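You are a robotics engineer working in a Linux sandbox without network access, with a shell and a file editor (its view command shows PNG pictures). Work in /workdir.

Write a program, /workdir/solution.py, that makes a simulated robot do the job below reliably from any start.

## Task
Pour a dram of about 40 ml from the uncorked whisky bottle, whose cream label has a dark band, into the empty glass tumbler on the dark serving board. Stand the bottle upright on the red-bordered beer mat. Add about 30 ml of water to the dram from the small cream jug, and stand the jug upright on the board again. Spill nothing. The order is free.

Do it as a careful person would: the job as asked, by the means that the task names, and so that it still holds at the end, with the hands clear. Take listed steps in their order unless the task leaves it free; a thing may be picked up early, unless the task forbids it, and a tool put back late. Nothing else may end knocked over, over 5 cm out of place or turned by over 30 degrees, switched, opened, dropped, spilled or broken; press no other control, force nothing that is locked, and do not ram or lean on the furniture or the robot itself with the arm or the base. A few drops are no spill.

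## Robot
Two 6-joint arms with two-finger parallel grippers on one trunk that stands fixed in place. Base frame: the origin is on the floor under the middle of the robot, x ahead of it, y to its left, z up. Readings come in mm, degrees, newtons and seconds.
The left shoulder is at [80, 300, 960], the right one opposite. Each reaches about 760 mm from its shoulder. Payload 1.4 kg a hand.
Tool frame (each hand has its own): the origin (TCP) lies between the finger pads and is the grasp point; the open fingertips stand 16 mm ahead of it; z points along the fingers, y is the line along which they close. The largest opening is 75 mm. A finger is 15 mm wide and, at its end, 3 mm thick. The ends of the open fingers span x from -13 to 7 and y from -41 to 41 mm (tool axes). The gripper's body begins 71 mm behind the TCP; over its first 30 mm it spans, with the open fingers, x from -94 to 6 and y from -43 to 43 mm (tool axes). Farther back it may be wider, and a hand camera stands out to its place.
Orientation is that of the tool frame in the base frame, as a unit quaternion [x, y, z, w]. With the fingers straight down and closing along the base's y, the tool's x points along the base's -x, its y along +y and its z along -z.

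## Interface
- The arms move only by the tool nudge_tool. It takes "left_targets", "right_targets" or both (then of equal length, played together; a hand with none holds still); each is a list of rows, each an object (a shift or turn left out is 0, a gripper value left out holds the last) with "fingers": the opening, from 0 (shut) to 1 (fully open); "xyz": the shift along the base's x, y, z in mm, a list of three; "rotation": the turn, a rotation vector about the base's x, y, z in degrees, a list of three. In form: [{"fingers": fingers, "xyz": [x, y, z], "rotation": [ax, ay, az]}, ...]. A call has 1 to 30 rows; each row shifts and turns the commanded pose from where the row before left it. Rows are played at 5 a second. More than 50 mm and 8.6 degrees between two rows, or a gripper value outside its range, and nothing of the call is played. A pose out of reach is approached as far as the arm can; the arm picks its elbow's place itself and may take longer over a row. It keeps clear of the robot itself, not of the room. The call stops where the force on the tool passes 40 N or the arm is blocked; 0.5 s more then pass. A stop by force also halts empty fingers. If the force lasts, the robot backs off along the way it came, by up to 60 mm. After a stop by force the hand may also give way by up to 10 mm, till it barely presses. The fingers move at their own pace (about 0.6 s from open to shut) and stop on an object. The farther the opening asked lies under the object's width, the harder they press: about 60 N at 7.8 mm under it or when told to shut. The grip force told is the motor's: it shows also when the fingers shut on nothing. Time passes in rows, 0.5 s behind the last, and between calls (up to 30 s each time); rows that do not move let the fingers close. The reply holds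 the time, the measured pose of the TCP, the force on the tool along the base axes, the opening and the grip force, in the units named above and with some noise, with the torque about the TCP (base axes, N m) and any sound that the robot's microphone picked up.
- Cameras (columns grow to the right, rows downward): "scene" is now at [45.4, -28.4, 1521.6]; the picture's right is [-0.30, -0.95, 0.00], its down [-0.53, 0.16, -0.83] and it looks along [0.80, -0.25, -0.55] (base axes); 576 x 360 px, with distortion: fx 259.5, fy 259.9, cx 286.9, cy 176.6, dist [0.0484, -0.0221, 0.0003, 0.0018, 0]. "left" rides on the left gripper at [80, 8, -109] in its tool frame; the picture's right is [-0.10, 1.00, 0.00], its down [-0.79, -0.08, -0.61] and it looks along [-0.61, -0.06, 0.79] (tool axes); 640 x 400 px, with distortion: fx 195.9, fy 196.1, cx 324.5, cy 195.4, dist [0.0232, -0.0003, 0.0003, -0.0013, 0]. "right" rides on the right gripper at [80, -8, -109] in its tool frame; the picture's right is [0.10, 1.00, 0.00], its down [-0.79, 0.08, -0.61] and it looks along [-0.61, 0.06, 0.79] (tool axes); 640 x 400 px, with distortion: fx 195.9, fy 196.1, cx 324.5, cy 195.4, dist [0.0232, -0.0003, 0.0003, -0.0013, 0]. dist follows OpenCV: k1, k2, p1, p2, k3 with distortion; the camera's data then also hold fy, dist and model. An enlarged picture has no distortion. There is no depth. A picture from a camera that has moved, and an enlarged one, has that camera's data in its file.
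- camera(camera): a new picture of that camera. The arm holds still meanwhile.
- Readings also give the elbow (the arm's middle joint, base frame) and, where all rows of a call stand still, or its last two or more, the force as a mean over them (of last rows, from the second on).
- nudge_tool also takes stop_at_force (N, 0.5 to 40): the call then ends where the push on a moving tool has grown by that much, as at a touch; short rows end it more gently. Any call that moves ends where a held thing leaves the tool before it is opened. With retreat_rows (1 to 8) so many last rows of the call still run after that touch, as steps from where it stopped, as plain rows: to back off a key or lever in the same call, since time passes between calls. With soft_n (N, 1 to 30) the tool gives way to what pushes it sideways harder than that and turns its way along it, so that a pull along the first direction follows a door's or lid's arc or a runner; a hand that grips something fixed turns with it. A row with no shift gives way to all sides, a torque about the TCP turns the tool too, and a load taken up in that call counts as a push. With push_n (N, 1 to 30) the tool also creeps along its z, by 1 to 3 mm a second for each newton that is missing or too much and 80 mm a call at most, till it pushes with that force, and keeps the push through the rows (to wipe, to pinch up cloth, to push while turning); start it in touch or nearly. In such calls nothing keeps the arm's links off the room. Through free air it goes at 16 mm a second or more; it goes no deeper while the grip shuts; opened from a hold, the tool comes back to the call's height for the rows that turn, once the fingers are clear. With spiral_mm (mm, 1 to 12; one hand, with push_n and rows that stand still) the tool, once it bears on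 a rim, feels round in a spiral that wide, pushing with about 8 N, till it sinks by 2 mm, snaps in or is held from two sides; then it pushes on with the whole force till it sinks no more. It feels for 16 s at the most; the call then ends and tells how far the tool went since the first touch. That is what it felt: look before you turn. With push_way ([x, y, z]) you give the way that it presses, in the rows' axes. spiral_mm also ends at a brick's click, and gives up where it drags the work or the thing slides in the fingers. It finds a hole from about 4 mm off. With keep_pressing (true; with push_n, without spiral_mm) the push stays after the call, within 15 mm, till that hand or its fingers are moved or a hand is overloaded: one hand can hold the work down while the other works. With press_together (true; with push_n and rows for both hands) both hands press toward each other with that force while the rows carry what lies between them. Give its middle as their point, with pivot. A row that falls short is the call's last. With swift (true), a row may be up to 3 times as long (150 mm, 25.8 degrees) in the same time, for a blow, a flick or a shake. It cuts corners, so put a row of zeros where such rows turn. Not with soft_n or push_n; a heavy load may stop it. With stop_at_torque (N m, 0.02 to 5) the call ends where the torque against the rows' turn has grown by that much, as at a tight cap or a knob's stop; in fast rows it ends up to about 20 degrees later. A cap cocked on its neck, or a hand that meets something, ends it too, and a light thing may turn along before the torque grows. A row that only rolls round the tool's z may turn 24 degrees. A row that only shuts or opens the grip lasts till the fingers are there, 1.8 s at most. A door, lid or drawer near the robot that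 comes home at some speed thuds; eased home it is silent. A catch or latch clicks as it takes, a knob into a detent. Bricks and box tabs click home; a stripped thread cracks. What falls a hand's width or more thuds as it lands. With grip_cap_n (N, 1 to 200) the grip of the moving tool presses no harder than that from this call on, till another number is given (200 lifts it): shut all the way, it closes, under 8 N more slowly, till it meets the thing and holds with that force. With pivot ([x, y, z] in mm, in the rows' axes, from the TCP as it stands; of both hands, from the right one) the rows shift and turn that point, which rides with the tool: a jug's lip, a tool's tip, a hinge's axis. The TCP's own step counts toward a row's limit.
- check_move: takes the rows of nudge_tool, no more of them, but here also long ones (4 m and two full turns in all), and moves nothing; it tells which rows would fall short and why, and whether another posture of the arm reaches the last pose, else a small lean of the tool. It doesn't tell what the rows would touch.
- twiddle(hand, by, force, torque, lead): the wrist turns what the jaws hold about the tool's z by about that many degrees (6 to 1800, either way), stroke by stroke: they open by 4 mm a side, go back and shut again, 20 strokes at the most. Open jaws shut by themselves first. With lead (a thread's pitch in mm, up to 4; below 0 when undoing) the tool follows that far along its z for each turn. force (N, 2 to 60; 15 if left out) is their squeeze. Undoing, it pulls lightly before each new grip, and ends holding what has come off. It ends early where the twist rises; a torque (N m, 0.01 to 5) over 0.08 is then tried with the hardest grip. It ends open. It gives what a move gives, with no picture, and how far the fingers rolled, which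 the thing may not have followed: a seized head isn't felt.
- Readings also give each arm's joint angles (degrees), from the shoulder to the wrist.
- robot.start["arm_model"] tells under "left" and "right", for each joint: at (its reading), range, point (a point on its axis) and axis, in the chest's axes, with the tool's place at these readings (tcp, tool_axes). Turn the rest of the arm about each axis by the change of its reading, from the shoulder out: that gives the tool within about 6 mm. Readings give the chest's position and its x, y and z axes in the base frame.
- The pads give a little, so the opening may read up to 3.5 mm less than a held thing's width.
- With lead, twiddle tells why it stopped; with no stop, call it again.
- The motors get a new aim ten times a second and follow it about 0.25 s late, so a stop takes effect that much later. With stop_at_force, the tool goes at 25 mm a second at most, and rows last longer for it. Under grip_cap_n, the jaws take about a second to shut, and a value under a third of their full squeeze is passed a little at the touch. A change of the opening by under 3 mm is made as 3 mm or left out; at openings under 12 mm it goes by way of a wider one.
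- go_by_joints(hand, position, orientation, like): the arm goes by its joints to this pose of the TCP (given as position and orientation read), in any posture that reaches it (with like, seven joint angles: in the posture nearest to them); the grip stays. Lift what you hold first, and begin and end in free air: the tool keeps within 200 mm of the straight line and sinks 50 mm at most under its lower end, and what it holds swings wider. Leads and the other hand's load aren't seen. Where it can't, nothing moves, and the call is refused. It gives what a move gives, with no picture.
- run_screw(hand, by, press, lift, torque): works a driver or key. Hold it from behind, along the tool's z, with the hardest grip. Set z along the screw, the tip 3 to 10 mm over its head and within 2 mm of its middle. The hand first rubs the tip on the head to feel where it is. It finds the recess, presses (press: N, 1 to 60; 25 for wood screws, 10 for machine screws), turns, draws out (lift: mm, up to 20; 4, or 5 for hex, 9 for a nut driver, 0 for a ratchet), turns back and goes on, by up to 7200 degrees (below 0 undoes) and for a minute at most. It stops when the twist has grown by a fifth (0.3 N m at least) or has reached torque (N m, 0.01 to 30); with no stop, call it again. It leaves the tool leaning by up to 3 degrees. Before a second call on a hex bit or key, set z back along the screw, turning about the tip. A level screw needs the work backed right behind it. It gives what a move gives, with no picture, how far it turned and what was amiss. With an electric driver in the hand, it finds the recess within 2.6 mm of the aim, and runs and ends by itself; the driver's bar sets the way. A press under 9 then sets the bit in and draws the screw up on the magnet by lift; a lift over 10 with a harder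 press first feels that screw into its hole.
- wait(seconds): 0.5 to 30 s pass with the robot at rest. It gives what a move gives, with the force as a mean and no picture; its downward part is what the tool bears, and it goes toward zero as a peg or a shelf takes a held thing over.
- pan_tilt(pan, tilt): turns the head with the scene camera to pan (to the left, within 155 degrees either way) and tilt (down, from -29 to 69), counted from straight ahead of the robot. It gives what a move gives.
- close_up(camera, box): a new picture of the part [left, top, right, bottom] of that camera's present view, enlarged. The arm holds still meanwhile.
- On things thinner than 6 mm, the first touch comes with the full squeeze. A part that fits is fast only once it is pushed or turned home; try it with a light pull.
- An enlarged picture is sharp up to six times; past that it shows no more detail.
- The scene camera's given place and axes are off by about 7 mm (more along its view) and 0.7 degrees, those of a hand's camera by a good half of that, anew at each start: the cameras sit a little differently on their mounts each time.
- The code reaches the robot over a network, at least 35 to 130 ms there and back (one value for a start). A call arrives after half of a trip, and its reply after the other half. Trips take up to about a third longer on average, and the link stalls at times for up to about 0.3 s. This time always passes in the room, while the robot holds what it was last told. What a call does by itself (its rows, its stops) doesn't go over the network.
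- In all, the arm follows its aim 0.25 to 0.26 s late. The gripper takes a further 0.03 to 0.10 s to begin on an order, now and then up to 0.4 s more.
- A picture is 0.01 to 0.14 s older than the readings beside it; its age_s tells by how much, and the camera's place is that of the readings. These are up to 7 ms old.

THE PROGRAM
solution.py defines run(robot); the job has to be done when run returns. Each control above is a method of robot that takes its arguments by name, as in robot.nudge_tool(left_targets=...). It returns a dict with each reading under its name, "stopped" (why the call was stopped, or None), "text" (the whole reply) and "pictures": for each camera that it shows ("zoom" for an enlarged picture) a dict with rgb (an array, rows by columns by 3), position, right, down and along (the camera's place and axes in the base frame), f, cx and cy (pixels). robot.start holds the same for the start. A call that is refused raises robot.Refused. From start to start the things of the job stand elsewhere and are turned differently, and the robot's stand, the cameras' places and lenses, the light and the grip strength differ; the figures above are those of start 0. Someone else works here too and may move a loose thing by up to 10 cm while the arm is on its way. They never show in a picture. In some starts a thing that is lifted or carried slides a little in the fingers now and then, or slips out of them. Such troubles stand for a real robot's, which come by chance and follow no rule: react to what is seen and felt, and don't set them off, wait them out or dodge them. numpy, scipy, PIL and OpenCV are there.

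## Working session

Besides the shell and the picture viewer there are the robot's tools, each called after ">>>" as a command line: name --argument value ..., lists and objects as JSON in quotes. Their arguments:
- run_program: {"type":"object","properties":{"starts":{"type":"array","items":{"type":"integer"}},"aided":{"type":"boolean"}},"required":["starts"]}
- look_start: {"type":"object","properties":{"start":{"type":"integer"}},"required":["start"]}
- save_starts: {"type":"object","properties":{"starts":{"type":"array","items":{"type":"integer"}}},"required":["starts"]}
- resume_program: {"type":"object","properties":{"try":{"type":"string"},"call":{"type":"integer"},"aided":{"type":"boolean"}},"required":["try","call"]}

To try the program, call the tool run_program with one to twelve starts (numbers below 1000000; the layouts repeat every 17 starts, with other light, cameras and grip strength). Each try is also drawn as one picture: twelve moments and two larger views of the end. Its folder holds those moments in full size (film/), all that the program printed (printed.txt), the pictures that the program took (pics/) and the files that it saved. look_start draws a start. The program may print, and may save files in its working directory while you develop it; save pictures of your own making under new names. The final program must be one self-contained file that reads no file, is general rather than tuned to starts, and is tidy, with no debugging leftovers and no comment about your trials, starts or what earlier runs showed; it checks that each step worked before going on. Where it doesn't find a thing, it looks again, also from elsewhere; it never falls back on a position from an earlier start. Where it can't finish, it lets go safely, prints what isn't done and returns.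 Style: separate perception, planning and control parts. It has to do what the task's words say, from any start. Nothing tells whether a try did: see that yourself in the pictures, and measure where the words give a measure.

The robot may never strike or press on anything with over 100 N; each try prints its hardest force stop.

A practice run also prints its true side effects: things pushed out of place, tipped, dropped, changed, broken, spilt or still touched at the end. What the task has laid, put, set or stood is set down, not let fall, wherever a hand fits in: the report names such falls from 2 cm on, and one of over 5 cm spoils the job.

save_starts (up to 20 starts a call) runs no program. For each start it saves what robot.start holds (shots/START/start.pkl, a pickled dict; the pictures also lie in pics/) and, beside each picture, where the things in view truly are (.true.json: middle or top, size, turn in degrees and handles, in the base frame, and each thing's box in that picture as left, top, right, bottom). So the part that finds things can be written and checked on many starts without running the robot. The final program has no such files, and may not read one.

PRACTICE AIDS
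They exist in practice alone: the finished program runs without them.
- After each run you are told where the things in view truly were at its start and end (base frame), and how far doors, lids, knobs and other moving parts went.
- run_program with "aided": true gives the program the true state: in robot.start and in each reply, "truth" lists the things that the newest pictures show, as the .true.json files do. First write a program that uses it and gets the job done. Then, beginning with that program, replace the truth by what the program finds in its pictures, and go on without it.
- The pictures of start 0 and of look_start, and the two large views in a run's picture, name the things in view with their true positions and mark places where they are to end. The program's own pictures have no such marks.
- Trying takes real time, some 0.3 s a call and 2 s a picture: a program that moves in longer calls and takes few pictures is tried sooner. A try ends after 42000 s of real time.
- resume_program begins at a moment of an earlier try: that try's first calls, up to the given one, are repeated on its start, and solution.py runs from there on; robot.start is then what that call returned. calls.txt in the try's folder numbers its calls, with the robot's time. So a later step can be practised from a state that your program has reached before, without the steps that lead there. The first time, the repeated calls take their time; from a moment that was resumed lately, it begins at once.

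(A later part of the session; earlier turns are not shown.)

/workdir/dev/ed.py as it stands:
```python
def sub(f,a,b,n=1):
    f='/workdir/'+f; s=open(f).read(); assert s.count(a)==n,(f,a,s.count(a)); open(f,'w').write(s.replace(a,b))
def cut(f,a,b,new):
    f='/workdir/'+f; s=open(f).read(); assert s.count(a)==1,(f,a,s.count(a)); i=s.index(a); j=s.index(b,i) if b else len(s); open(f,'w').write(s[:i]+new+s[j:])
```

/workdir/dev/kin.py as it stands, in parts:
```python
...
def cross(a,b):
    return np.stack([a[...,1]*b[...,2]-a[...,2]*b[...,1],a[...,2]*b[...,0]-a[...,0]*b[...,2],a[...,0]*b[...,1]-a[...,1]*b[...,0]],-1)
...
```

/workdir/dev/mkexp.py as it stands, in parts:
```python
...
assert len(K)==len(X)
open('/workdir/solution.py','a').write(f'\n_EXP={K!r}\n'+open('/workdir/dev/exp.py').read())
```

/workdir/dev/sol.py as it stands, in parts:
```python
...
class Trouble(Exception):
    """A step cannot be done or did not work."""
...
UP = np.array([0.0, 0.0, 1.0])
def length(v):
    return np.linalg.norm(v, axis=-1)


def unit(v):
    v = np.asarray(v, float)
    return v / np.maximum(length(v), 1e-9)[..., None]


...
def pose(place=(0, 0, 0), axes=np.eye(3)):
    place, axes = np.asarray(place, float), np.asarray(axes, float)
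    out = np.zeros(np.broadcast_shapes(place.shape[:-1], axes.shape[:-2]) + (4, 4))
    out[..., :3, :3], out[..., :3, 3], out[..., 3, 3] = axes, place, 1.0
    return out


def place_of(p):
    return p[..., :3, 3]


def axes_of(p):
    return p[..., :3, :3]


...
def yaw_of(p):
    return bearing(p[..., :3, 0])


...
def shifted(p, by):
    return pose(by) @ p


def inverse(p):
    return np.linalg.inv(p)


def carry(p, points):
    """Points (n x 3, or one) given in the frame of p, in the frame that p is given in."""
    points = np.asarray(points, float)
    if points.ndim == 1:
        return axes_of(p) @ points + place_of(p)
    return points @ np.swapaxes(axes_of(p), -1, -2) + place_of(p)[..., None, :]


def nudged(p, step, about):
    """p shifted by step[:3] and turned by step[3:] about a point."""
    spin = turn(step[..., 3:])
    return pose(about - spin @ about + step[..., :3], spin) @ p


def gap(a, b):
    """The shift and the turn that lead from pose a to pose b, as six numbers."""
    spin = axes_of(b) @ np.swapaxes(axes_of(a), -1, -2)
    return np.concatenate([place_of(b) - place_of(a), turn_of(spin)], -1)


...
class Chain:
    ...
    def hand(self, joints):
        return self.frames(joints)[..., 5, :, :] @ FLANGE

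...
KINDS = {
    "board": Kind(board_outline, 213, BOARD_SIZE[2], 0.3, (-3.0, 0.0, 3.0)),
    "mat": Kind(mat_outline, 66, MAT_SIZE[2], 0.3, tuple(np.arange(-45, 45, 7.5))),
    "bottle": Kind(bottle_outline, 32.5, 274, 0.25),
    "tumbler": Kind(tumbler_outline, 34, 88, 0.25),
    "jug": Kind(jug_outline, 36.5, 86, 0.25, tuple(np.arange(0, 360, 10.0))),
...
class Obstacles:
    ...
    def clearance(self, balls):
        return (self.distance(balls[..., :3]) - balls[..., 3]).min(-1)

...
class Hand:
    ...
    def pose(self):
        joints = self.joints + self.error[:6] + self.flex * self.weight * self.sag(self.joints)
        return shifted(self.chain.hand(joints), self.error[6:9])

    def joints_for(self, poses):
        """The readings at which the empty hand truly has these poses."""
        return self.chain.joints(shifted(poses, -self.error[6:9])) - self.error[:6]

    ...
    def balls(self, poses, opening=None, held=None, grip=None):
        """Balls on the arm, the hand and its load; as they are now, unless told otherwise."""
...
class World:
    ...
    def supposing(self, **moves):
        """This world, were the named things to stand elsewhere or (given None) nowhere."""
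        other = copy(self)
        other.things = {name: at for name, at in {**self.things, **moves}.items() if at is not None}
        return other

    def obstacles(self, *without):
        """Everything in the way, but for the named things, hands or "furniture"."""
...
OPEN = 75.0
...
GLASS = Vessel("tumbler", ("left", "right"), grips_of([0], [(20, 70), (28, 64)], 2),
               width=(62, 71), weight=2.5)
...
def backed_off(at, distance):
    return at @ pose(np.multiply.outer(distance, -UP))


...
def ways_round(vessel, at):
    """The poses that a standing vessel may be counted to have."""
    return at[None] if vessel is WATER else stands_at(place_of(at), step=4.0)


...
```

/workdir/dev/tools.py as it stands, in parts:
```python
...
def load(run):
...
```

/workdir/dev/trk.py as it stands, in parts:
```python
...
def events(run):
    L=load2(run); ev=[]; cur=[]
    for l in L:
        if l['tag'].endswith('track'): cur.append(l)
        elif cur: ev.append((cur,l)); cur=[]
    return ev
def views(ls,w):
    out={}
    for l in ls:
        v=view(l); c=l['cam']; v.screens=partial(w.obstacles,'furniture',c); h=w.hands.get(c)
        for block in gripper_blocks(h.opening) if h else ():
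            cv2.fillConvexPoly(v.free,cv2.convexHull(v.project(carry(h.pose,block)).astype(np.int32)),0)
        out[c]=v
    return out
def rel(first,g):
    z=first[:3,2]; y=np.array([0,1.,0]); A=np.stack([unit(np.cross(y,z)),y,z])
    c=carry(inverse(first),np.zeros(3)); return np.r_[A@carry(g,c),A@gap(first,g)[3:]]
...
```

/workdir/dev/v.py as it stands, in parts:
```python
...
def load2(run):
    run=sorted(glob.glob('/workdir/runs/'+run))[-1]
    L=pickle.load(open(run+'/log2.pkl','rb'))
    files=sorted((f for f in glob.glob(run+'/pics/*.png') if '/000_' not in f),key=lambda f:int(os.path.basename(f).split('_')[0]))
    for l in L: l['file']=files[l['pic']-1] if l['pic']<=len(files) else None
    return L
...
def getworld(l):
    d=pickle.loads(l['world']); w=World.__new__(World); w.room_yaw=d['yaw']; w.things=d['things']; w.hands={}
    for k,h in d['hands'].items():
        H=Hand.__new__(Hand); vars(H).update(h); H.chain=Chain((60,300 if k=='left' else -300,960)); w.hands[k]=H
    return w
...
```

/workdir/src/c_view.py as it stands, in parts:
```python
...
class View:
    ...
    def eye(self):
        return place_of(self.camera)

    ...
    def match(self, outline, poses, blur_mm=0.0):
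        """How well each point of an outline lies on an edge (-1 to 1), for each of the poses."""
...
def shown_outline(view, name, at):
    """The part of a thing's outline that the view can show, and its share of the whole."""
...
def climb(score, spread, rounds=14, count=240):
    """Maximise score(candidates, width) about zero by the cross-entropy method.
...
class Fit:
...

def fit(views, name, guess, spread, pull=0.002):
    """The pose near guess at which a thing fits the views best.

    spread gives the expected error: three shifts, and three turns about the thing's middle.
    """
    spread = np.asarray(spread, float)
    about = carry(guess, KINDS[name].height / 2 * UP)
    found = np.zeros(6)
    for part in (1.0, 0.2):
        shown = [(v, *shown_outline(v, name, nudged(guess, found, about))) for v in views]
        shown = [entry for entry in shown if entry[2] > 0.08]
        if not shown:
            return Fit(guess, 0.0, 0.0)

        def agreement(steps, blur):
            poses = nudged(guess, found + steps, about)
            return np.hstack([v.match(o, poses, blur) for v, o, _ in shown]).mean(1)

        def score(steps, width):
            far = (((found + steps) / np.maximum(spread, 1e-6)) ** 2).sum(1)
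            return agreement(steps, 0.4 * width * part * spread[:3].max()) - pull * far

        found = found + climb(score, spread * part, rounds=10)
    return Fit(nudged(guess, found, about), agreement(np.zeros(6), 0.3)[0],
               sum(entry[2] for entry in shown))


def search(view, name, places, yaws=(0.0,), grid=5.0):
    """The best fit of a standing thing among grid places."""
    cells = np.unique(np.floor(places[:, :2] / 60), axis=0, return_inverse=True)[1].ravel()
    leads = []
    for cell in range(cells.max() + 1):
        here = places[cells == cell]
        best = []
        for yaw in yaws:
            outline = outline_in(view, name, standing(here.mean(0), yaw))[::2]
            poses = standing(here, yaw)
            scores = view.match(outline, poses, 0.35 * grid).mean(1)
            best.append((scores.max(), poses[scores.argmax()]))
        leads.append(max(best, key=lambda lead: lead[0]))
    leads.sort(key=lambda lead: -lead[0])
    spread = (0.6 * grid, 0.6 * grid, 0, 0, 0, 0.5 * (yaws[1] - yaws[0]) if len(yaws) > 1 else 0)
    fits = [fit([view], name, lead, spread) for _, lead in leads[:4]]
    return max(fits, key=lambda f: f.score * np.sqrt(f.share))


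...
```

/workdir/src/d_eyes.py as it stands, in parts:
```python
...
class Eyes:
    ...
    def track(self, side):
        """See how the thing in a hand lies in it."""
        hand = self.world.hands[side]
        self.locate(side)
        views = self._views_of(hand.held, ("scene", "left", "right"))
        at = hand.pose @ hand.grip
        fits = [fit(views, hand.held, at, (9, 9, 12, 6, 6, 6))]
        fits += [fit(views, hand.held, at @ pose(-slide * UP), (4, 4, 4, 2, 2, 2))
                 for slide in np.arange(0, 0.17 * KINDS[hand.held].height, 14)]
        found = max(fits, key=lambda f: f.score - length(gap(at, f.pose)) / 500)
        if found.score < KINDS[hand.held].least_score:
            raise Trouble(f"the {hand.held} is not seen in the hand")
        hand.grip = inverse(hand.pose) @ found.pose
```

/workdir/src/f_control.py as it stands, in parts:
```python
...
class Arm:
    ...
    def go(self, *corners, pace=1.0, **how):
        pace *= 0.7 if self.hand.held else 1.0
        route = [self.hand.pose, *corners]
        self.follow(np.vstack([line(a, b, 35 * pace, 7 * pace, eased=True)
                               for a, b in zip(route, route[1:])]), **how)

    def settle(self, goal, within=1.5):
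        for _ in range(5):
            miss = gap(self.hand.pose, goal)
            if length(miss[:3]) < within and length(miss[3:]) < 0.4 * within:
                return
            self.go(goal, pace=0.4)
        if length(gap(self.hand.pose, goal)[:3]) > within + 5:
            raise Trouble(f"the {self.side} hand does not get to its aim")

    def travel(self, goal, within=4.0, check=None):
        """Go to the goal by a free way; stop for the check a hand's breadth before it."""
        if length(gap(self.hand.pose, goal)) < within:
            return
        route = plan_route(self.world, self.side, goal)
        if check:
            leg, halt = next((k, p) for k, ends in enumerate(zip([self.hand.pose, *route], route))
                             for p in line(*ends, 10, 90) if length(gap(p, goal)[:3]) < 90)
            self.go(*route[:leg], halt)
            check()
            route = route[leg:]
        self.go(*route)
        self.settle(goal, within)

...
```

```bash
cd /workdir && cat > /tmp/e.py <<'E'
import sys; sys.path.insert(0,'/workdir/dev')
from ed import *
f='src/c_view.py'
cut(f,"def fit(views, name","def search(",'''def fit(views, name, guess, spread, pull=0.002, axes=np.eye(3)):
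    """The pose near guess at which a thing fits the views best.

    spread gives the expected error: shifts along the axes, and turns about them.
    """
    spread = np.asarray(spread, float)
    about = carry(guess, KINDS[name].height / 2 * UP)
    found = np.zeros(6)

    def moved(steps=0.0):
        return nudged(guess, (found + steps) @ np.kron(np.eye(2), axes), about)

    for part in (1.0, 0.2):
        shown = [(v, *shown_outline(v, name, moved())) for v in views]
        shown = [entry for entry in shown if entry[2] > 0.08]
        if not shown:
            return Fit(guess, 0.0, 0.0)

        def agreement(steps, blur):
            return np.hstack([v.match(o, moved(steps), blur) for v, o, _ in shown]).mean(1)

        def score(steps, width):
            far = (((found + steps) / np.maximum(spread, 1e-6)) ** 2).sum(1)
            return agreement(steps, 0.4 * width * part * spread[:3].max()) - pull * far

        found = found + climb(score, spread * part, rounds=10)
    return Fit(moved(), agreement(0.0, 0.3)[0], sum(entry[2] for entry in shown))


''')
E
python3 /tmp/e.py; cd dev; cat > trk2.py <<'E'
from trk import *
import trk
def frame(h,at):
    y=h.pose[:3,1]; x=unit(np.cross(y,at[:3,2])); return np.stack([x,y,np.cross(x,y)])
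def two(h,V,at):
    own=[V[h.side]] if h.side in V else []; oth=[v for c,v in V.items() if c!=h.side]; A=frame(h,at); n=h.held
    fits=[fit(own,n,at,(8,2,10,1,7,6),axes=A)]+[fit(own,n,at@pose(-s*UP),(3,1.5,4,.7,2,3),axes=A) for s in np.arange(0,.17*KINDS[n].height,14)]
    f=max(fits,key=lambda f:f.score-length(gap(at,f.pose))/300)
    g=fit(oth,n,f.pose,(4,4,4,0,0,0)); return f,g
def one(h,V,at):
    A=frame(h,at); n=h.held; vs=list(V.values())
    fits=[fit(vs,n,at,(9,4,12,1,6,6),axes=A)]+[fit(vs,n,at@pose(-s*UP),(4,3,4,.7,2,2),axes=A) for s in np.arange(0,.17*KINDS[n].height,14)]
    return max(fits,key=lambda f:f.score-length(gap(at,f.pose))/300)
if __name__=='__main__':
  np.set_printoptions(precision=1,suppress=True,linewidth=200); R=[]
  for d in sorted(sum([glob.glob('/workdir/runs/'+g) for g in sys.argv[2:]],[])):
    for ls,nx in events(os.path.basename(d)):
        w=getworld(ls[0]); h=next(h for h in w.hands.values() if h.held); g=getworld(nx).hands[h.side].grip
        V=views(ls,w); at=h.pose@h.first_grip; I=inverse(h.pose)
        f,f2=two(h,V,at); o=one(h,V,at)
        R.append(dict(d=d[-12:],n=ls[-1]['n'],held=h.held,tag=ls[0]['tag'],old=rel(h.first_grip,g),own=rel(h.first_grip,I@f.pose),two=rel(h.first_grip,I@f2.pose),one=rel(h.first_grip,I@o.pose),s=(f.score,f2.score,o.score),sh=(f.share,f2.share)))
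  pickle.dump(R,open(sys.argv[1],'wb'))
E
export OMP_NUM_THREADS=1; python3 -c "import tools"; (timeout 570 python3 trk2.py /tmp/a.pkl '024_*' & timeout 570 python3 trk2.py /tmp/b.pkl '025_*'; wait); cat > trk3.py <<'E'
import pickle,numpy as np
np.set_printoptions(precision=1,suppress=True,linewidth=200)
R=pickle.load(open('/tmp/a.pkl','rb'))+pickle.load(open('/tmp/b.pkl','rb'))
for n in('bottle','jug','tumbler'):
    r=[x for x in R if x['held']==n]; print(n,len(r),'scores',np.percentile([x['s'] for x in r],[0,5,50],axis=0).T.ravel()*100)
    for k in('old','one','own','two'):
        a=np.array([x[k] for x in r]); df=np.array([y[k]-x[k] for x,y in zip(R,R[1:]) if y['held']==n and 'pick_up' not in y['tag']])
        print('  ',k,'mean',a.mean(0),'sd',a.std(0),'step',df.std(0))
E
python3 trk3.py
```

```text
bottle 144 scores [42.6 52.2 62.8 13.8 37.3 47.4 41.5 46.4 51.9]
   old mean [ 2.9 -1.7 -1.3  0.2  0.4 -0.9] sd [3.1 2.4 2.9 0.6 0.6 4.4] step [2.7 2.3 3.  0.6 0.7 1.7]
   one mean [ 2.7 -1.7 -1.3  0.2  0.4 -0.5] sd [3.  2.3 2.8 0.5 0.6 1.7] step [2.8 2.2 3.  0.6 0.7 2.5]
   own mean [ 0.5 -0.3 -2.6  0.   0.9 -0.4] sd [2.1 0.9 3.3 0.5 1.4 3.4] step [2.4 0.9 3.9 0.6 1.7 4.7]
   two mean [ 3.5 -1.5 -2.3  0.   0.9 -0.4] sd [3.9 3.9 3.5 0.5 1.4 3.4] step [4.  4.3 3.5 0.6 1.7 4.7]
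jug 177 scores [29.5 32.4 38.8 25.8 37.  48.8 27.5 31.2 41.6]
   old mean [ 0.2  0.  -0.5 -0.  -0.1  0.2] sd [3.1 1.8 1.8 1.4 2.8 3.2] step [3.  1.8 1.8 1.6 2.4 3.1]
   one mean [ 0.3  0.1 -0.5 -0.   0.1  0.2] sd [3.  1.4 1.7 0.8 2.4 3. ] step [2.9 1.2 1.7 0.9 2.7 3. ]
   own mean [-0.7  0.3 -0.4 -0.1 -0.6 -0.3] sd [2.2 0.9 1.6 0.7 2.7 2. ] step [1.6 0.6 1.4 0.7 3.6 2.3]
   two mean [ 0.9 -1.1 -0.5 -0.1 -0.6 -0.3] sd [3.6 3.  3.3 0.7 2.7 2. ] step [3.8 3.8 3.2 0.7 3.6 2.3]
tumbler 25 scores [39.6 42.7 51.8 53.5 54.4 64.1 43.1 44.2 49.9]
   old mean [-0.9  0.4 -0.1 -0.1 -0.7  0. ] sd [3.9 1.1 2.1 0.5 1.4 1.9] step [1.9 0.8 0.8 0.7 0.7 1.7]
   one mean [-1.6  0.3 -0.3  0.  -0.9 -0.4] sd [3.1 1.  1.9 0.5 0.9 1.7] step [2.1 0.6 0.8 0.7 1.  2.8]
   own mean [-1.1  0.1  0.1  0.1 -0.6 -0.2] sd [2.5 1.5 1.8 0.4 1.1 2.4] step [2.  1.  0.8 0.5 0.7 3.9]
   two mean [-0.5 -0.7  1.1  0.1 -0.6 -0.2] sd [4.3 2.2 4.4 0.4 1.1 2.4] step [4.6 3.1 4.  0.5 0.7 3.9]
```

```bash
cd /workdir && awk '$1>=172 && $1<=200 || $1==8' runs/025_start316/trace.txt | grep -E "follow left|locate|(search|fit) (bottle|mat)| stand " | cut -c1-170; python3 - <<'E'
import pickle,numpy as np
np.set_printoptions(precision=1,suppress=True,linewidth=200)
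R=pickle.load(open('/tmp/a.pkl','rb'))+pickle.load(open('/tmp/b.pkl','rb'))
for r in R:
    if r['held']=='bottle' and 'stand' in r['tag']: print(r['d'][-3:],r['one'][:5],r['own'][:5],r['two'][:3],np.round(r['s'],2)*100)
E
```

```text
  8   10.9 search bottle [582.5  42.9 903. ] y-6 l0.0 0.52 1.00 dt 0.59
  8   10.9 search mat [763.7 108.7 903. ] y15 l0.0 0.90 0.53 dt 0.92
172  183.5   follow left 12 [ 695.3   11.5 1032.4] miss [-0.9 -1.4 -3.8  0.1  0.3  0.1] bias [ 0.2  0.1 -0.2 -0.3 -0.4 -0. ] w 5.92 o 61.60
174  187.8 locate right [-0.3  1.1  1.2 -0.2  0.2  0.3] err [ 1.1  0.4  0.6  3.8 -1.3 -0.  22.7 -2.6 -0.6  0.1] w/ None dt 0.29
174  187.8 stand [763.7 108.7 905. ] y-100 l0.0 dt 0.01
175  194.9   follow left 27 [ 768.   110.3 1071.1] miss [-1.7 -1.1 14.  -0.6 -1.6  0.2] bias [ 0.  -0.6 -0.1 -1.   0.  -0.1] w 5.92 o 61.60
176  196.6   follow left 3 [ 768.   110.3 1071.1] miss [-0.5 -1.5  4.  -0.1 -0.2 -0.1] bias [-0.  -0.7 -0.6 -0.7 -0.  -0.1] w 5.92 o 61.60
177  198.0   follow left 2 [ 768.   110.3 1071.1] miss [ 0.4 -1.   2.1 -0.3 -0.5 -0.1] bias [-0.1 -0.6 -0.7 -1.1 -0.1 -0.2] w 5.92 o 61.60
178  198.0 locate left [ 0.2  1.4  0.   0.2 -0.   0.3] err [ 1.4  0.2  0.4  3.2 -2.4  0.8 16.4  0.3 -1.8  0.1] w/ bottle dt 0.06
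181  198.0 fit bottle [14.5 -4.6  3.5 -0.7 -5.2  1. ] score 0.49 [('s', 0.58, 0.63), ('l', 0.18, 0.25), ('r', -0.01, 0.01)] dt 0.18
181  198.0 fit bottle [10.6 -5.1 -1.  -1.1 -2.7  1.2] score 0.49 [('s', 0.57, 0.63), ('l', 0.25, 0.22), ('r', 0.1, 0.01)] dt 0.13
181  198.0 fit bottle [ 2.  -4.   7.3 -0.9  1.2 -0.7] score 0.50 [('s', 0.56, 0.63), ('l', 0.31, 0.23), ('r', -0.37, 0.01)] dt 0.13
181  198.0 fit bottle [ 4.5 -4.   2.  -0.7 -0.5  0.5] score 0.37 [('s', 0.4, 0.51), ('l', 0.33, 0.3), ('r', -0.29, 0.04)] dt 0.12
181  198.0 fit bottle [-5.8 -6.5  5.9 -2.   6.3 -1.9] score 0.36 [('s', 0.42, 0.48), ('l', 0.29, 0.54), ('r', -0.38, 0.02)] dt 0.15
182  198.0 fit mat [-0.4 -0.1  0.   0.   0.  -0.2] score 0.87 [('s', 0.87, 0.46)] dt 0.09
183  201.6   follow left 4 [ 762.5  111.8 1060.9] miss [  0.9  -3.9 -10.7  -0.2   0.7  -0.6] bias [-0.2  0.1 -0.5 -1.4 -0.4 -0.5] w 5.92 o 61.60
184  203.2   follow left 3 [ 762.5  111.8 1060.9] miss [ 0.8  3.  -6.6  0.4  0.9  0.3] bias [-0.   0.4 -0.6 -0.9 -0.4 -0.4] w 5.92 o 61.60
185  204.7   follow left 2 [ 762.5  111.8 1060.9] miss [ 0.6 -0.5  0.6 -0.1 -0.4  0.1] bias [-0.1  0.5 -0.6 -1.4 -0.2 -0.4] w 5.92 o 61.60
186  206.5   follow left 6 [ 762.5  111.8 1052.9] miss [-0.2  1.   2.5 -0.2 -0.3  0.3] bias [-0.1  0.5 -0.6 -1.4 -0.2 -0.4] w 5.92 o 61.60
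187  209.1   follow left 8 [ 762.5  111.8 1051.4] miss [-1.3  0.9 -6.3  0.6  1.3 -0. ] bias [ 0.1  0.2 -0.2 -0.8 -0.2 -0.3] w 0.00 o 61.60
188  210.0   follow left 1 [ 761.3  112.8 1045.2] miss [-1.  -2.1  0.3 -0.1  0.1  0.1] bias [ 0.2 -0.1  0.2 -0.3 -0.1 -0.2] w 0.00 o 61.60
190  214.6   follow left 12 [ 675.6  115.4 1051.6] miss [ 0.  -3.1 -4.7  0.4  0.6 -0.3] bias [-0.   0.4  0.   0.  -0.  -0.1] w 0.00 o 74.80
191  220.3   follow left 22 [ 300.  360. 1080.] miss [-0.9 -0.2  1.   0.  -0.   0.1] bias [-0.   0.2 -0.1  0.2  0.  -0.1] w 0.00 o 74.80
195  220.3 search bottle [761.6 118.7 903. ] y-6 l0.0 0.59 1.00 dt 0.54
195  220.3 search mat [767.1 109.1 903. ] y15 l0.0 0.82 0.68 dt 0.80
196  220.3 locate left [ 3.   3.8  0.9  0.2 -0.   0.2] err [ 1.3  0.4  0.4  2.9 -2.1  0.6 18.1  3.  -0.5  0.1] w/ None dt 0.29
197  220.3 locate right [ 1.2  0.2  0.2 -0.  -0.   0. ] err [ 1.1  0.4  0.6  3.7 -1.3 -0.  23.6 -2.4 -0.1  0.1] w/ None dt 0.28
199  230.4 locate right [ 3.1 -2.  -0.4  0.3 -0.2 -0.2] err [ 1.1  0.4  0.3  3.7 -1.3  0.4 26.2 -4.8 -2.9  0.1] w/ None dt 0.31
204 [ 2.2 -1.4  0.7 -0.4 -0.1] [ 1.4  0.4 -0.7 -0.9  2.9] [13.4  2.7 -9.3] [68. 50. 53.]
206 [-10.2  -4.3  -5.7   0.3  -0.9] [-4.  -1.  -2.3  0.   0.1] [-9.9 -4.2 -5.5] [79. 42. 47.]
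208 [ 8.4  8.6  0.2 -0.  -0.5] [ 0.3  1.5 -1.9  0.   0.6] [ 6.4  9.  -0.1] [74. 43. 47.]
209 [-2.9  1.7  1.2 -0.3  0.1] [ 1.4  1.2 -1.6 -0.4  2.1] [-1.5  3.5 -1.7] [73. 42. 51.]
210 [ 6.4 -2.3 -2.4 -0.3  0.1] [ 4.  -0.2 -1.3 -0.3  1.7] [ 7.  -3.7 -2.2] [63. 42. 47.]
211 [ 3.4 -2.9 -1.   0.2 -0.2] [ 2.9  1.1  0.1 -1.1  2.7] [10.8 -0.6 -6.5] [56. 45. 51.]
212 [ 0.6 -0.9  0.9  0.3  0. ] [ 0.3 -0.2 -3.7  0.1  0.9] [ 9.7  4.7 -5.8] [67. 48. 48.]
214 [-1.1  0.7  2.9 -0.2 -0.2] [ 1.3 -0.4 -1.4  0.5  1.7] [ 2.9  3.3 -1. ] [69. 61. 61.]
215 [-4.3  0.2  0.4 -0.1  0. ] [-0.8 -0.6 -3.6 -0.3  0.8] [-5.9 -2.3  1.6] [73. 47. 50.]
217 [ 2.8 -0.4  1.4 -0.2  0.6] [ 2.4  0.2 -0.3 -0.1  2. ] [ 5.5  2.7 -1.9] [68. 41. 46.]
218 [ 3.3  7.2 -1.7  0.1  0.1] [  1.4  -1.4 -11.2   0.6   1.6] [  6.3   6.1 -16.5] [66. 31. 48.]
220 [ 4.4 -0.4 -2.5  0.   0. ] [ 0.4 -1.1 -1.1  0.1  1.5] [ 9.   4.2 -7.3] [62. 43. 49.]
306 [ 4.1 -2.7 -5.4 -0.8  1.1] [ 1.7 -1.9  0.6  0.6  2.7] [ 8.1  2.7 -8.8] [62. 37. 56.]
307 [ 3.5 -1.4  2.3 -0.3  0.3] [  0.3   0.9 -10.8  -0.1   2.2] [ 2.2 -0.4 -9. ] [68. 41. 62.]
309 [-6.9  2.1  3.6  0.   0.6] [ 3.1 -1.1 -2.6  0.8  2.8] [-0.3  8.1 -2.8] [62. 46. 53.]
312 [ 4.2 -1.8 -5.   0.1  0.3] [ 3.  -0.7 -7.  -0.   1.3] [ 7.9  0.6 -8.4] [72. 48. 57.]
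313 [ 2.7 -0.9 -3.3 -0.4 -0.1] [-1.  -0.3 -2.9  0.3  0.1] [ 4.1  1.1 -4.4] [64. 51. 54.]
315 [ 0.9  2.1 -0.7 -0.1  0.6] [-2.2  0.3 -1.7 -0.2  3.1] [ 5.  10.8 -6.9] [62. 38. 55.]
316 [ 3.9 -3.9 -6.3 -0.7 -1.4] [-4.9 -0.3 -1.1  0.7  2.6] [-7.1 -2.7 -3.5] [73. 45. 51.]
317 [ 2.5  1.   1.3 -0.4  0.6] [  1.3  -1.2 -13.1   0.1   2.8] [-0.7  2.8  0.9] [61. 43. 55.]
318 [ 4.4 -1.8 -0.1 -0.5  0.5] [ 2.6 -0.9  1.4  0.6  5.3] [ 2.3  4.3 -4.4] [73. 38. 58.]
320 [ 2.   3.3 -1.7 -0.4  0.2] [ 0.1 -1.5 -0.8  0.1  1.1] [ 6.1  8.  -5.2] [68. 41. 47.]
321 [ 8.1 -3.1 -8.  -0.5  0.9] [-0.6  0.6 -3.  -0.5  0.4] [ 5.2 -4.4 -5.6] [57. 56. 53.]
322 [  3.8  -2.2 -12.1  -0.3   1.3] [  3.3  -0.5 -16.    0.4   2.3] [  5.8   0.9 -14.4] [52. 35. 47.]
```

```bash
cd /workdir && awk '$1>=246 && $1<=290' runs/025_start318/trace.txt | grep -E "follow left|locate left|fit jug| stand |route left" | cut -c1-170 | awk '!($3=="fit" && $1==p) {print} {p=$1}'
```

```text
246  301.6   follow left 8 [ 568.3 -176.1  998.4] miss [ 1.2 -0.1  0.2 -0.   0.  -0.2] bias [-0.  -0.3 -0.4  0.7 -0.  -0. ] w 0.00 o 74.80
248  305.3   follow left 6 [ 568.9 -176.9 1004.1] miss [-0.2  0.6 -3.1  0.1  0.4  0.2] bias [-0.  -0.3 -0.4  0.7 -0.  -0. ] w 3.00 o 60.50
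249  307.2   follow left 5 [ 568.9 -176.9 1024.1] miss [-0.  -0.2  1.6 -0.2 -0.3 -0. ] bias [-0.1 -0.5 -0.1  0.2 -0.1  0. ] w 3.00 o 60.50
250  307.2 locate left [-0.5  0.4  0.4  0.1 -0.1  0.2] err [ 0.4  1.  -0.2  2.3 -0.1  4.6 15.5 -1.1 -0.6  0.1] w/ jug dt 0.18
253  307.2 fit jug [-1.3  0.1 -1.3 -1.4  0.9  3.3] score 0.55 [('s', 0.73, 0.44), ('l', 0.36, 0.72), ('r', 0.57, 0.72)] dt 0.30
253  307.2 stand [ 560.4 -144.4  931. ] y65 l0.0 dt 0.01
253  307.2 route left [ 560. -143. 1026.] [ 560. -143. 1025.] dt 0.18
254  311.8   follow left 11 [ 559.9 -143.  1024.8] miss [ 1.9  0.7  3.2 -0.3 -0.5  0.2] bias [ 0.  -0.4 -0.2  0.4  0.   0. ] w 2.66 o 60.50
255  311.8 locate left [-3.1 -1.  -0.   0.4  0.3 -0.1] err [ 0.1  0.9 -0.3  3.   0.2  4.6 15.2 -1.   0.   0.1] w/ jug dt 0.15
258  311.8 fit jug [ 1.1 -0.3  0.3  0.4 -0.3  2.9] score 0.43 [('s', 0.66, 0.67), ('l', 0.22, 0.73), ('r', 0.37, 0.73)] dt 0.32
259  315.0   follow left 5 [ 556.7 -141.6 1008.8] miss [ 2.1 -1.7 -8.3  0.3  0.1  0.1] bias [-0.   0.4 -0.4  0.1  0.3  0.1] w 2.66 o 60.50
260  316.6   follow left 3 [ 556.7 -141.6 1008.8] miss [-1.3  0.9 -7.6  0.6  0.8 -0.1] bias [0.  0.6 0.1 0.3 0.2 0.2] w 2.66 o 60.50
261  318.0   follow left 2 [ 556.7 -141.6 1008.8] miss [-0.4  1.  -3.4  0.   0.4  0.1] bias [ 0.1  0.5  0.8 -0.1  0.1 -0. ] w 2.66 o 60.50
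262  319.4   follow left 2 [ 556.7 -141.6 1008.8] miss [-1.9 -1.  -2.1  0.3  0.4 -0.1] bias [-0.1  0.5  0.9  0.1  0.2 -0.1] w 2.66 o 60.50
263  320.7   follow left 2 [ 556.7 -141.6 1008.8] miss [ 2.7 -0.7 11.2 -0.7 -1.4 -0.2] bias [-0.   0.5 -0.5  0.4  0.1  0.3] w 2.66 o 60.50
264  322.3   follow left 3 [ 556.7 -141.6 1008.8] miss [-2.3 -0.5 -8.4  0.4  0.8  0. ] bias [-0.2  0.5  0.6 -0.1  0.3  0. ] w 2.66 o 60.50
264  322.3 route left [ 500. -142. 1080.] [ 407.  397. 1080.] dt 0.26
266  332.5   follow left 42 [ 406.9  396.5 1079.8] miss [-0.3  0.5  4.3 -0.1 -0.2 -0.4] bias [ 0.3  0.6 -0.1  0.4 -0.5  0.2] w 2.66 o 60.00
271  332.5 locate left [ 5.7  3.7  3.4 -0.6 -1.3  0.1] err [-0.1  0.8 -0.5  2.1  0.2  3.5 18.2  4.  -2.2  0.1] w/ jug dt 0.20
272  332.5 stand [570.4 -41.7 931. ] y90 l0.0 dt 0.05
272  332.5 route left [ 412.  401. 1128.] [ 566.  -41. 1026.] dt 0.28
274  345.7   follow left 35 [ 565.9  -40.7 1025.8] miss [-2.4 -0.6  5.4 -0.2 -0.3  0.3] bias [-0.  -0.1  0.1  0.5 -0.1  0. ] w 2.66 o 60.00
275  347.1   follow left 2 [ 565.9  -40.7 1025.8] miss [ 0.7  0.1  5.1 -0.3 -0.7  0.3] bias [-0.1 -0.4  0.1  0.2  0.2 -0. ] w 2.66 o 60.00
276  348.5   follow left 2 [ 565.9  -40.7 1025.8] miss [ 0.2  0.9 -0.4  0.1  0.1  0.1] bias [ 0.  -0.4  0.1  0.4  0.3  0. ] w 2.66 o 60.00
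277  348.5 locate left [-1.7 -0.2 -3.6  0.8 -0.2 -0.2] err [-0.3  1.  -0.4  2.3  0.4  4.4 17.   4.  -2.6  0.1] w/ jug dt 0.19
280  348.5 fit jug [-1.3 -3.6  1.7 -2.5 -2.  -0.3] score 0.49 [('s', 0.66, 0.61), ('l', 0.27, 0.7), ('r', 0.59, 0.07)] dt 0.24
281  351.5   follow left 4 [ 569.4  -40.  1007.3] miss [-0.7 -0.3 -1.5  0.   0.3 -0.2] bias [ 0.  -0.3  0.1  0.5  0.1  0.1] w 2.66 o 60.00
282  352.9   follow left 2 [ 569.4  -40.  1007.3] miss [ 0.7 -0.1  0.5  0.2 -0.2 -0.1] bias [ 0.  -0.2 -0.2  0.7  0.1  0.3] w 2.66 o 60.00
283  354.7   follow left 6 [569.4 -40.  999.3] miss [ 0.6 -0.1  1.7 -0.5  0.   0.3] bias [ 0.  -0.2 -0.2  0.7  0.1  0.3] w 2.66 o 60.00
284  357.3   follow left 8 [569.4 -40.  997.8] miss [ 0.   0.6 -0.3 -0.2 -0.1  0. ] bias [-0.  -0.2 -0.3  0.7  0.   0.1] w 0.00 o 60.00
285  358.0   follow left 1 [569.4 -39.4 997.5] miss [-0.5 -0.9 -0.   0.  -0.  -0. ] bias [-0.  -0.3 -0.4  0.7 -0.  -0. ] w 0.00 o 60.00
287  362.4   follow left 12 [ 519.5   21.  1030.3] miss [ 1.8  0.2 -5.   0.   0.6  0.3] bias [ 0.1  0.3 -0.4  0.4 -0.  -0.2] w 0.00 o 75.00
287  362.4 route left [ 300.  360. 1080.] [ 300.  360. 1080.] dt 0.19
288  367.6   follow left 20 [ 300.  360. 1080.] miss [ 1.3 -0.9 -0.6 -0.   0.1 -0.3] bias [-0.2  0.5 -0.4  0.3  0.  -0.3] w 0.00 o 75.00
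```

```bash
cd /workdir && cat > /tmp/e.py <<'E'
import sys; sys.path.insert(0,'/workdir/dev')
from ed import *
cut('src/d_eyes.py',"        fits = [fit(views, hand.held, at, (9, 9","        if found.score < KINDS[hand.held]",'''        closing = axes_of(hand.pose)[:, 1]
        ahead = unit(np.cross(closing, axes_of(at)[:, 2]))
        refit = partial(fit, views, hand.held, axes=[ahead, closing, np.cross(ahead, closing)])
        fits = [refit(at, (9, 4, 12, 1, 6, 6))]     # the pads keep it from leaning sideways
        fits += [refit(at @ pose(-slide * UP), (4, 3, 4, 0.7, 2, 2))
                 for slide in np.arange(0, 0.17 * KINDS[hand.held].height, 14)]
        found = max(fits, key=lambda f: f.score - length(gap(at, f.pose)) / 300)
''')
cut('src/f_control.py',"    def settle(self","    def travel(",'''    def settle(self, goal, within=1.5):
        """Correct the pose, asking less with each try, as sticking joints go to and fro."""
        for allowed in within + 0.7 * np.arange(10):
            miss = gap(self.hand.pose, goal)
            if length(miss[:3]) < allowed and length(miss[3:]) < 0.4 * allowed:
                return
            self.go(goal, pace=0.4)
        raise Trouble(f"the {self.side} hand does not get to its aim")

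''')
E
python3 /tmp/e.py; cd dev; cat > /tmp/t.py <<'E'
import sys; sys.path.insert(0,'/workdir/dev')
from v import *
np.set_printoptions(precision=1,suppress=True,linewidth=200)
L={l['n']:l for l in load2('025_start320')}
for n in (199,268):
    w=getworld(L[n]); w.poor_views=[]
    print({k:place_of(v)[:2].round().tolist() for k,v in w.things.items()},yaw_of(w.things['jug']))
    for s,h in w.hands.items(): print(s,h.error)
    c=w.supposing(jug=None); here=ways_round(GLASS,w.things['tumbler'])
    for s,h in w.hands.items():
      for gi,g in enumerate(GLASS.grips):
        holds=here@inverse(g); P=backed_off(holds[:,None],np.linspace(0,85,4)); j=h.joints_for(holds); jl=h.joints_for(shifted(holds,25*UP))
        room=c.obstacles('left','right','tumbler').clearance(h.balls(P,OPEN)).min(1); room2=w.obstacles('left','right','tumbler').clearance(h.balls(P,OPEN)).min(1)
        print(s,gi,[f"{yaw_of(here[i]):.0f}:{j[i,2]:.0f},{jl[i,2]:.0f}/{room[i]:.0f},{room2[i]:.0f}" for i in range(len(here)) if j[i,2]>-70])
E
python3 /tmp/t.py
```

```text
{'board': [691.0, -164.0], 'jug': [628.0, -162.0], 'bottle': [721.0, 295.0], 'jar': [655.0, -296.0], 'tumbler': [702.0, -22.0], 'dasher': [735.0, -95.0], 'mat': [718.0, 292.0]} 93.30652364105725
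left [-0.2  0.1 -0.3 -0.8  2.  -0.9 -1.5 -2.3 -1.4  0.1]
right [-1.2  0.5  0.1 -1.2  3.7  2.1 -1.8 -9.6 -0.   0.1]
left 0 []
left 1 []
right 0 ['4:-67,-76/10,10', '8:-59,-76/10,10', '12:-55,-73/10,10', '16:-53,-65/10,10', '20:-51,-62/10,10', '24:-51,-62/10,10', '28:-51,-62/10,10', '32:-52,-65/10,10', '36:-55,-73/10,10', '40:-59,-76/8,4', '44:-67,-76/5,-7']
right 1 []
{'board': [691.0, -164.0], 'jug': [634.0, -169.0], 'bottle': [720.0, 295.0], 'jar': [655.0, -296.0], 'tumbler': [702.0, -22.0], 'dasher': [735.0, -95.0], 'mat': [718.0, 292.0]} 87.01264503142971
left [-0.2  0.1 -0.3 -0.9  2.  -0.9 -1.9 -2.4 -2.   0.1]
right [-0.6  0.5  0.  -2.   3.2  0.8  1.1 -9.3 -2.   0.1]
left 0 []
left 1 []
right 0 ['4:-63,-76/10,10', '8:-57,-76/10,10', '12:-53,-66/10,10', '16:-50,-62/10,10', '20:-49,-59/10,10', '24:-49,-59/10,10', '28:-49,-59/10,10', '32:-50,-61/10,10', '36:-53,-66/10,10', '40:-56,-76/9,9', '44:-63,-76/6,3']
right 1 []
```

```bash
cd /workdir && ls src dev && wc -l src/*.py && cat src/a0_head.py src/a1_arm.py
```

```text
dev:
D.pkl
G.pkl
H.pkl
acc.py
base0.py
core.py
debug.py
e1.py
e2.py
e3.py
e4.py
e5.py
ed.py
ex.py
ex2.py
exp.py
g1.py
g10.py
g2.py
g3.py
g4.py
g5.py
g6.py
g7.py
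g8.py
g9.py
gd.py
gr.py
gr2.py
gs.py
kin.py
last.py
lay.py
lay2.sh
m1.png
m2.png
mkexp.py
mont.py
names.py
old
pl.py
plot.py
pm.py
pud.py
rect.py
show.py
sol.py
t1.py
t10.py
t11.py
t12.py
t13.py
t14.py
t15.py
t16.py
t2.py
t3.py
t4.py
t5.py
t6.py
t7.py
t8.py
t9.py
tips.py
tools.py
tp.sh
trk.py
trk2.py
trk3.py
uw.py
v.py
wk.py
z.py

src:
a0_head.py
a1_arm.py
b_shapes.py
c2_world.py
c_view.py
d2_gauge.py
d_eyes.py
e_plan.py
f_control.py
g_job.py
  138 src/a0_head.py
   67 src/a1_arm.py
  137 src/b_shapes.py
  226 src/c2_world.py
  233 src/c_view.py
   64 src/d2_gauge.py
  191 src/d_eyes.py
  425 src/e_plan.py
  199 src/f_control.py
  213 src/g_job.py
 1893 total
"""Pour a dram of whisky, stand the bottle on the beer mat and add water from the jug.

Lengths are in mm, angles in degrees, volumes in ml. A pose is a 4 x 4 matrix.
The parts, in order: geometry, perception, planning, control and the job itself.
"""
from copy import copy
from dataclasses import dataclass, field
from functools import cache, partial
from itertools import product
from operator import itemgetter

import cv2
import numpy as np
from scipy.ndimage import maximum_filter1d
from scipy.spatial.distance import cdist
from scipy.spatial.transform import Rotation

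DRAM_ML = 40.0
WATER_ML = 30.0

COUNTER_Z = 903.0
BOARD_SIZE = (220.0, 365.0, 28.0)
BOARD_Z = COUNTER_Z + BOARD_SIZE[2]
MAT_SIZE = (94.0, 94.0, 2.0)


class Trouble(Exception):
    """A step cannot be done or did not work."""


# ======================================================================================
# Geometry
# ======================================================================================

UP = np.array([0.0, 0.0, 1.0])


def length(v):
    return np.linalg.norm(v, axis=-1)


def unit(v):
    v = np.asarray(v, float)
    return v / np.maximum(length(v), 1e-9)[..., None]


def bearing(v):
    return np.degrees(np.arctan2(v[..., 1], v[..., 0]))


def compass(angle):
    """The level unit vector with this bearing."""
    a = np.radians(angle)
    return np.stack([np.cos(a), np.sin(a), np.zeros_like(a)], -1)


def turn(vector):
    """Rotation matrices of rotation vectors."""
    angle = np.radians(length(vector))[..., None, None]
    cross = np.cross(np.eye(3), unit(vector)[..., None, :])
    return np.eye(3) + np.sin(angle) * cross + (1 - np.cos(angle)) * (cross @ cross)


def turn_of(matrix):
    """Rotation vectors of rotation matrices or poses."""
    m = np.asarray(matrix)[..., :3, :3]
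    return Rotation.from_matrix(m.reshape(-1, 3, 3)).as_rotvec(degrees=True).reshape(m.shape[:-1])


def pose(place=(0, 0, 0), axes=np.eye(3)):
    place, axes = np.asarray(place, float), np.asarray(axes, float)
    out = np.zeros(np.broadcast_shapes(place.shape[:-1], axes.shape[:-2]) + (4, 4))
    out[..., :3, :3], out[..., :3, 3], out[..., 3, 3] = axes, place, 1.0
    return out


def place_of(p):
    return p[..., :3, 3]


def axes_of(p):
    return p[..., :3, :3]


def standing(place, yaw=0.0):
    return pose(place, turn(np.multiply.outer(yaw, UP)))


def tipping(angle):
    """Rotation matrices that tip the x axis down by these angles."""
    return turn(np.multiply.outer(angle, (0, 1, 0)))


def yaw_of(p):
    return bearing(p[..., :3, 0])


def lean_of(p):
    return np.degrees(np.arccos(np.clip(p[..., 2, 2], -1, 1)))


def shifted(p, by):
    return pose(by) @ p


def inverse(p):
    return np.linalg.inv(p)


def carry(p, points):
    """Points (n x 3, or one) given in the frame of p, in the frame that p is given in."""
    points = np.asarray(points, float)
    if points.ndim == 1:
        return axes_of(p) @ points + place_of(p)
    return points @ np.swapaxes(axes_of(p), -1, -2) + place_of(p)[..., None, :]


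def nudged(p, step, about):
    """p shifted by step[:3] and turned by step[3:] about a point."""
    spin = turn(step[..., 3:])
    return pose(about - spin @ about + step[..., :3], spin) @ p


def gap(a, b):
    """The shift and the turn that lead from pose a to pose b, as six numbers."""
    spin = axes_of(b) @ np.swapaxes(axes_of(a), -1, -2)
    return np.concatenate([place_of(b) - place_of(a), turn_of(spin)], -1)


def line(a, b, mm, degrees, eased=False):
    """Poses on the straight way from a (left out) to b, no farther apart than given."""
    d = gap(a, b)
    steps = max(length(d[:3]) / mm, length(d[3:]) / degrees)
    count = int(1.5 * steps + 1.8 if eased else steps + 1)
    t = np.arange(1, count + 1)[:, None] / count
    return nudged(a, (3 * t ** 2 - 2 * t ** 3 if eased else t) * d, place_of(a))


# ======================================================================================
# Geometry: the arms
# ======================================================================================
# Joints are counted alike for both arms: swing, shoulder, elbow, wrist pitch, yaw and roll.

LINKS = np.array([(0, 0, 0), (20, 0, 0), (0, 0, 264), (245, 0, 60), (74, 0, 0), (0, 0, 0)], float)
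JOINT_AXES = np.eye(3)[[2, 1, 1, 1, 2, 0]]
JOINT_RANGE = np.array([(-100, -88, -64, -88, -88, -118), (100, 118, 85, 88, 88, 118)], float)
STIFFNESS = np.array([80, 80, 80, 10, 10, 10.0])                # N m per radian
FRICTION = np.array([0.19, 0.42, 0.38, 0.44, 0.23, 0.26])       # degrees that a joint trails
FLANGE = pose((166.5, 0, -44), [[0, 0, 1], [0, 1, 0], [-1, 0, 0]])


def hand_pose(place, heading, pitch):
    """A hand that points along heading and pitch degrees down, with its camera underneath."""
    return standing(place, heading) @ pose(axes=tipping(pitch) @ axes_of(FLANGE))


class Chain:
    """The kinematics of one arm. All methods take stacks of poses or joint angles as well."""

    def __init__(self, root):
        self.root = np.asarray(root, float)

    def frames(self, joints):
        frame, frames = pose(self.root), []
        for k in range(6):
            frame = frame @ pose(LINKS[k], turn(joints[..., k, None] * JOINT_AXES[k]))
            frames.append(frame)
        return np.stack(frames, -3)

    def hand(self, joints):
        return self.frames(joints)[..., 5, :, :] @ FLANGE

    def joints(self, hand):
        flange = hand @ inverse(FLANGE)
        wrist = place_of(flange) - self.root
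        swing = bearing(wrist)
        axes = turn(np.multiply.outer(-swing, UP)) @ axes_of(flange)
        dip = np.arctan2(-axes[..., 2, 0], axes[..., 0, 0])
        out = length(wrist[..., :2]) - LINKS[1, 0] - LINKS[4, 0] * np.cos(dip)
        high = wrist[..., 2] + LINKS[4, 0] * np.sin(dip)
        upper, fore = length(LINKS[2]), length(LINKS[3])
        bend = np.arccos(np.clip((out ** 2 + high ** 2 - upper ** 2 - fore ** 2)
                                 / (2 * upper * fore), -1, 1))
        shoulder = np.arctan2(out, high) - np.arctan2(fore * np.sin(bend),
                                                      upper + fore * np.cos(bend))
        elbow = bend - np.arctan2(LINKS[3, 0], LINKS[3, 2])
        return np.degrees(np.stack([
            np.radians(swing), shoulder, elbow, dip - shoulder - elbow,
            np.arcsin(np.clip(axes[..., 1, 0], -1, 1)),
            np.arctan2(-axes[..., 1, 2], axes[..., 1, 1])], -1))

    def jacobian(self, joints, point=(0, 0, 0)):
        """The shift and turn of a point of the tool frame for one degree of each joint."""
        frames = self.frames(joints)
        at = carry(frames[..., 5, :, :] @ FLANGE, point)
        axes = (axes_of(frames) @ JOINT_AXES[..., None])[..., 0]
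        shifts = np.radians(np.cross(axes, at[..., None, :] - place_of(frames)))
        return np.swapaxes(np.concatenate([shifts, axes], -1), -1, -2)


def joint_room(joints):
    """The degrees that are left to the nearest end of a joint's range."""
    return np.minimum(joints - JOINT_RANGE[0], JOINT_RANGE[1] - joints).min(-1)
```

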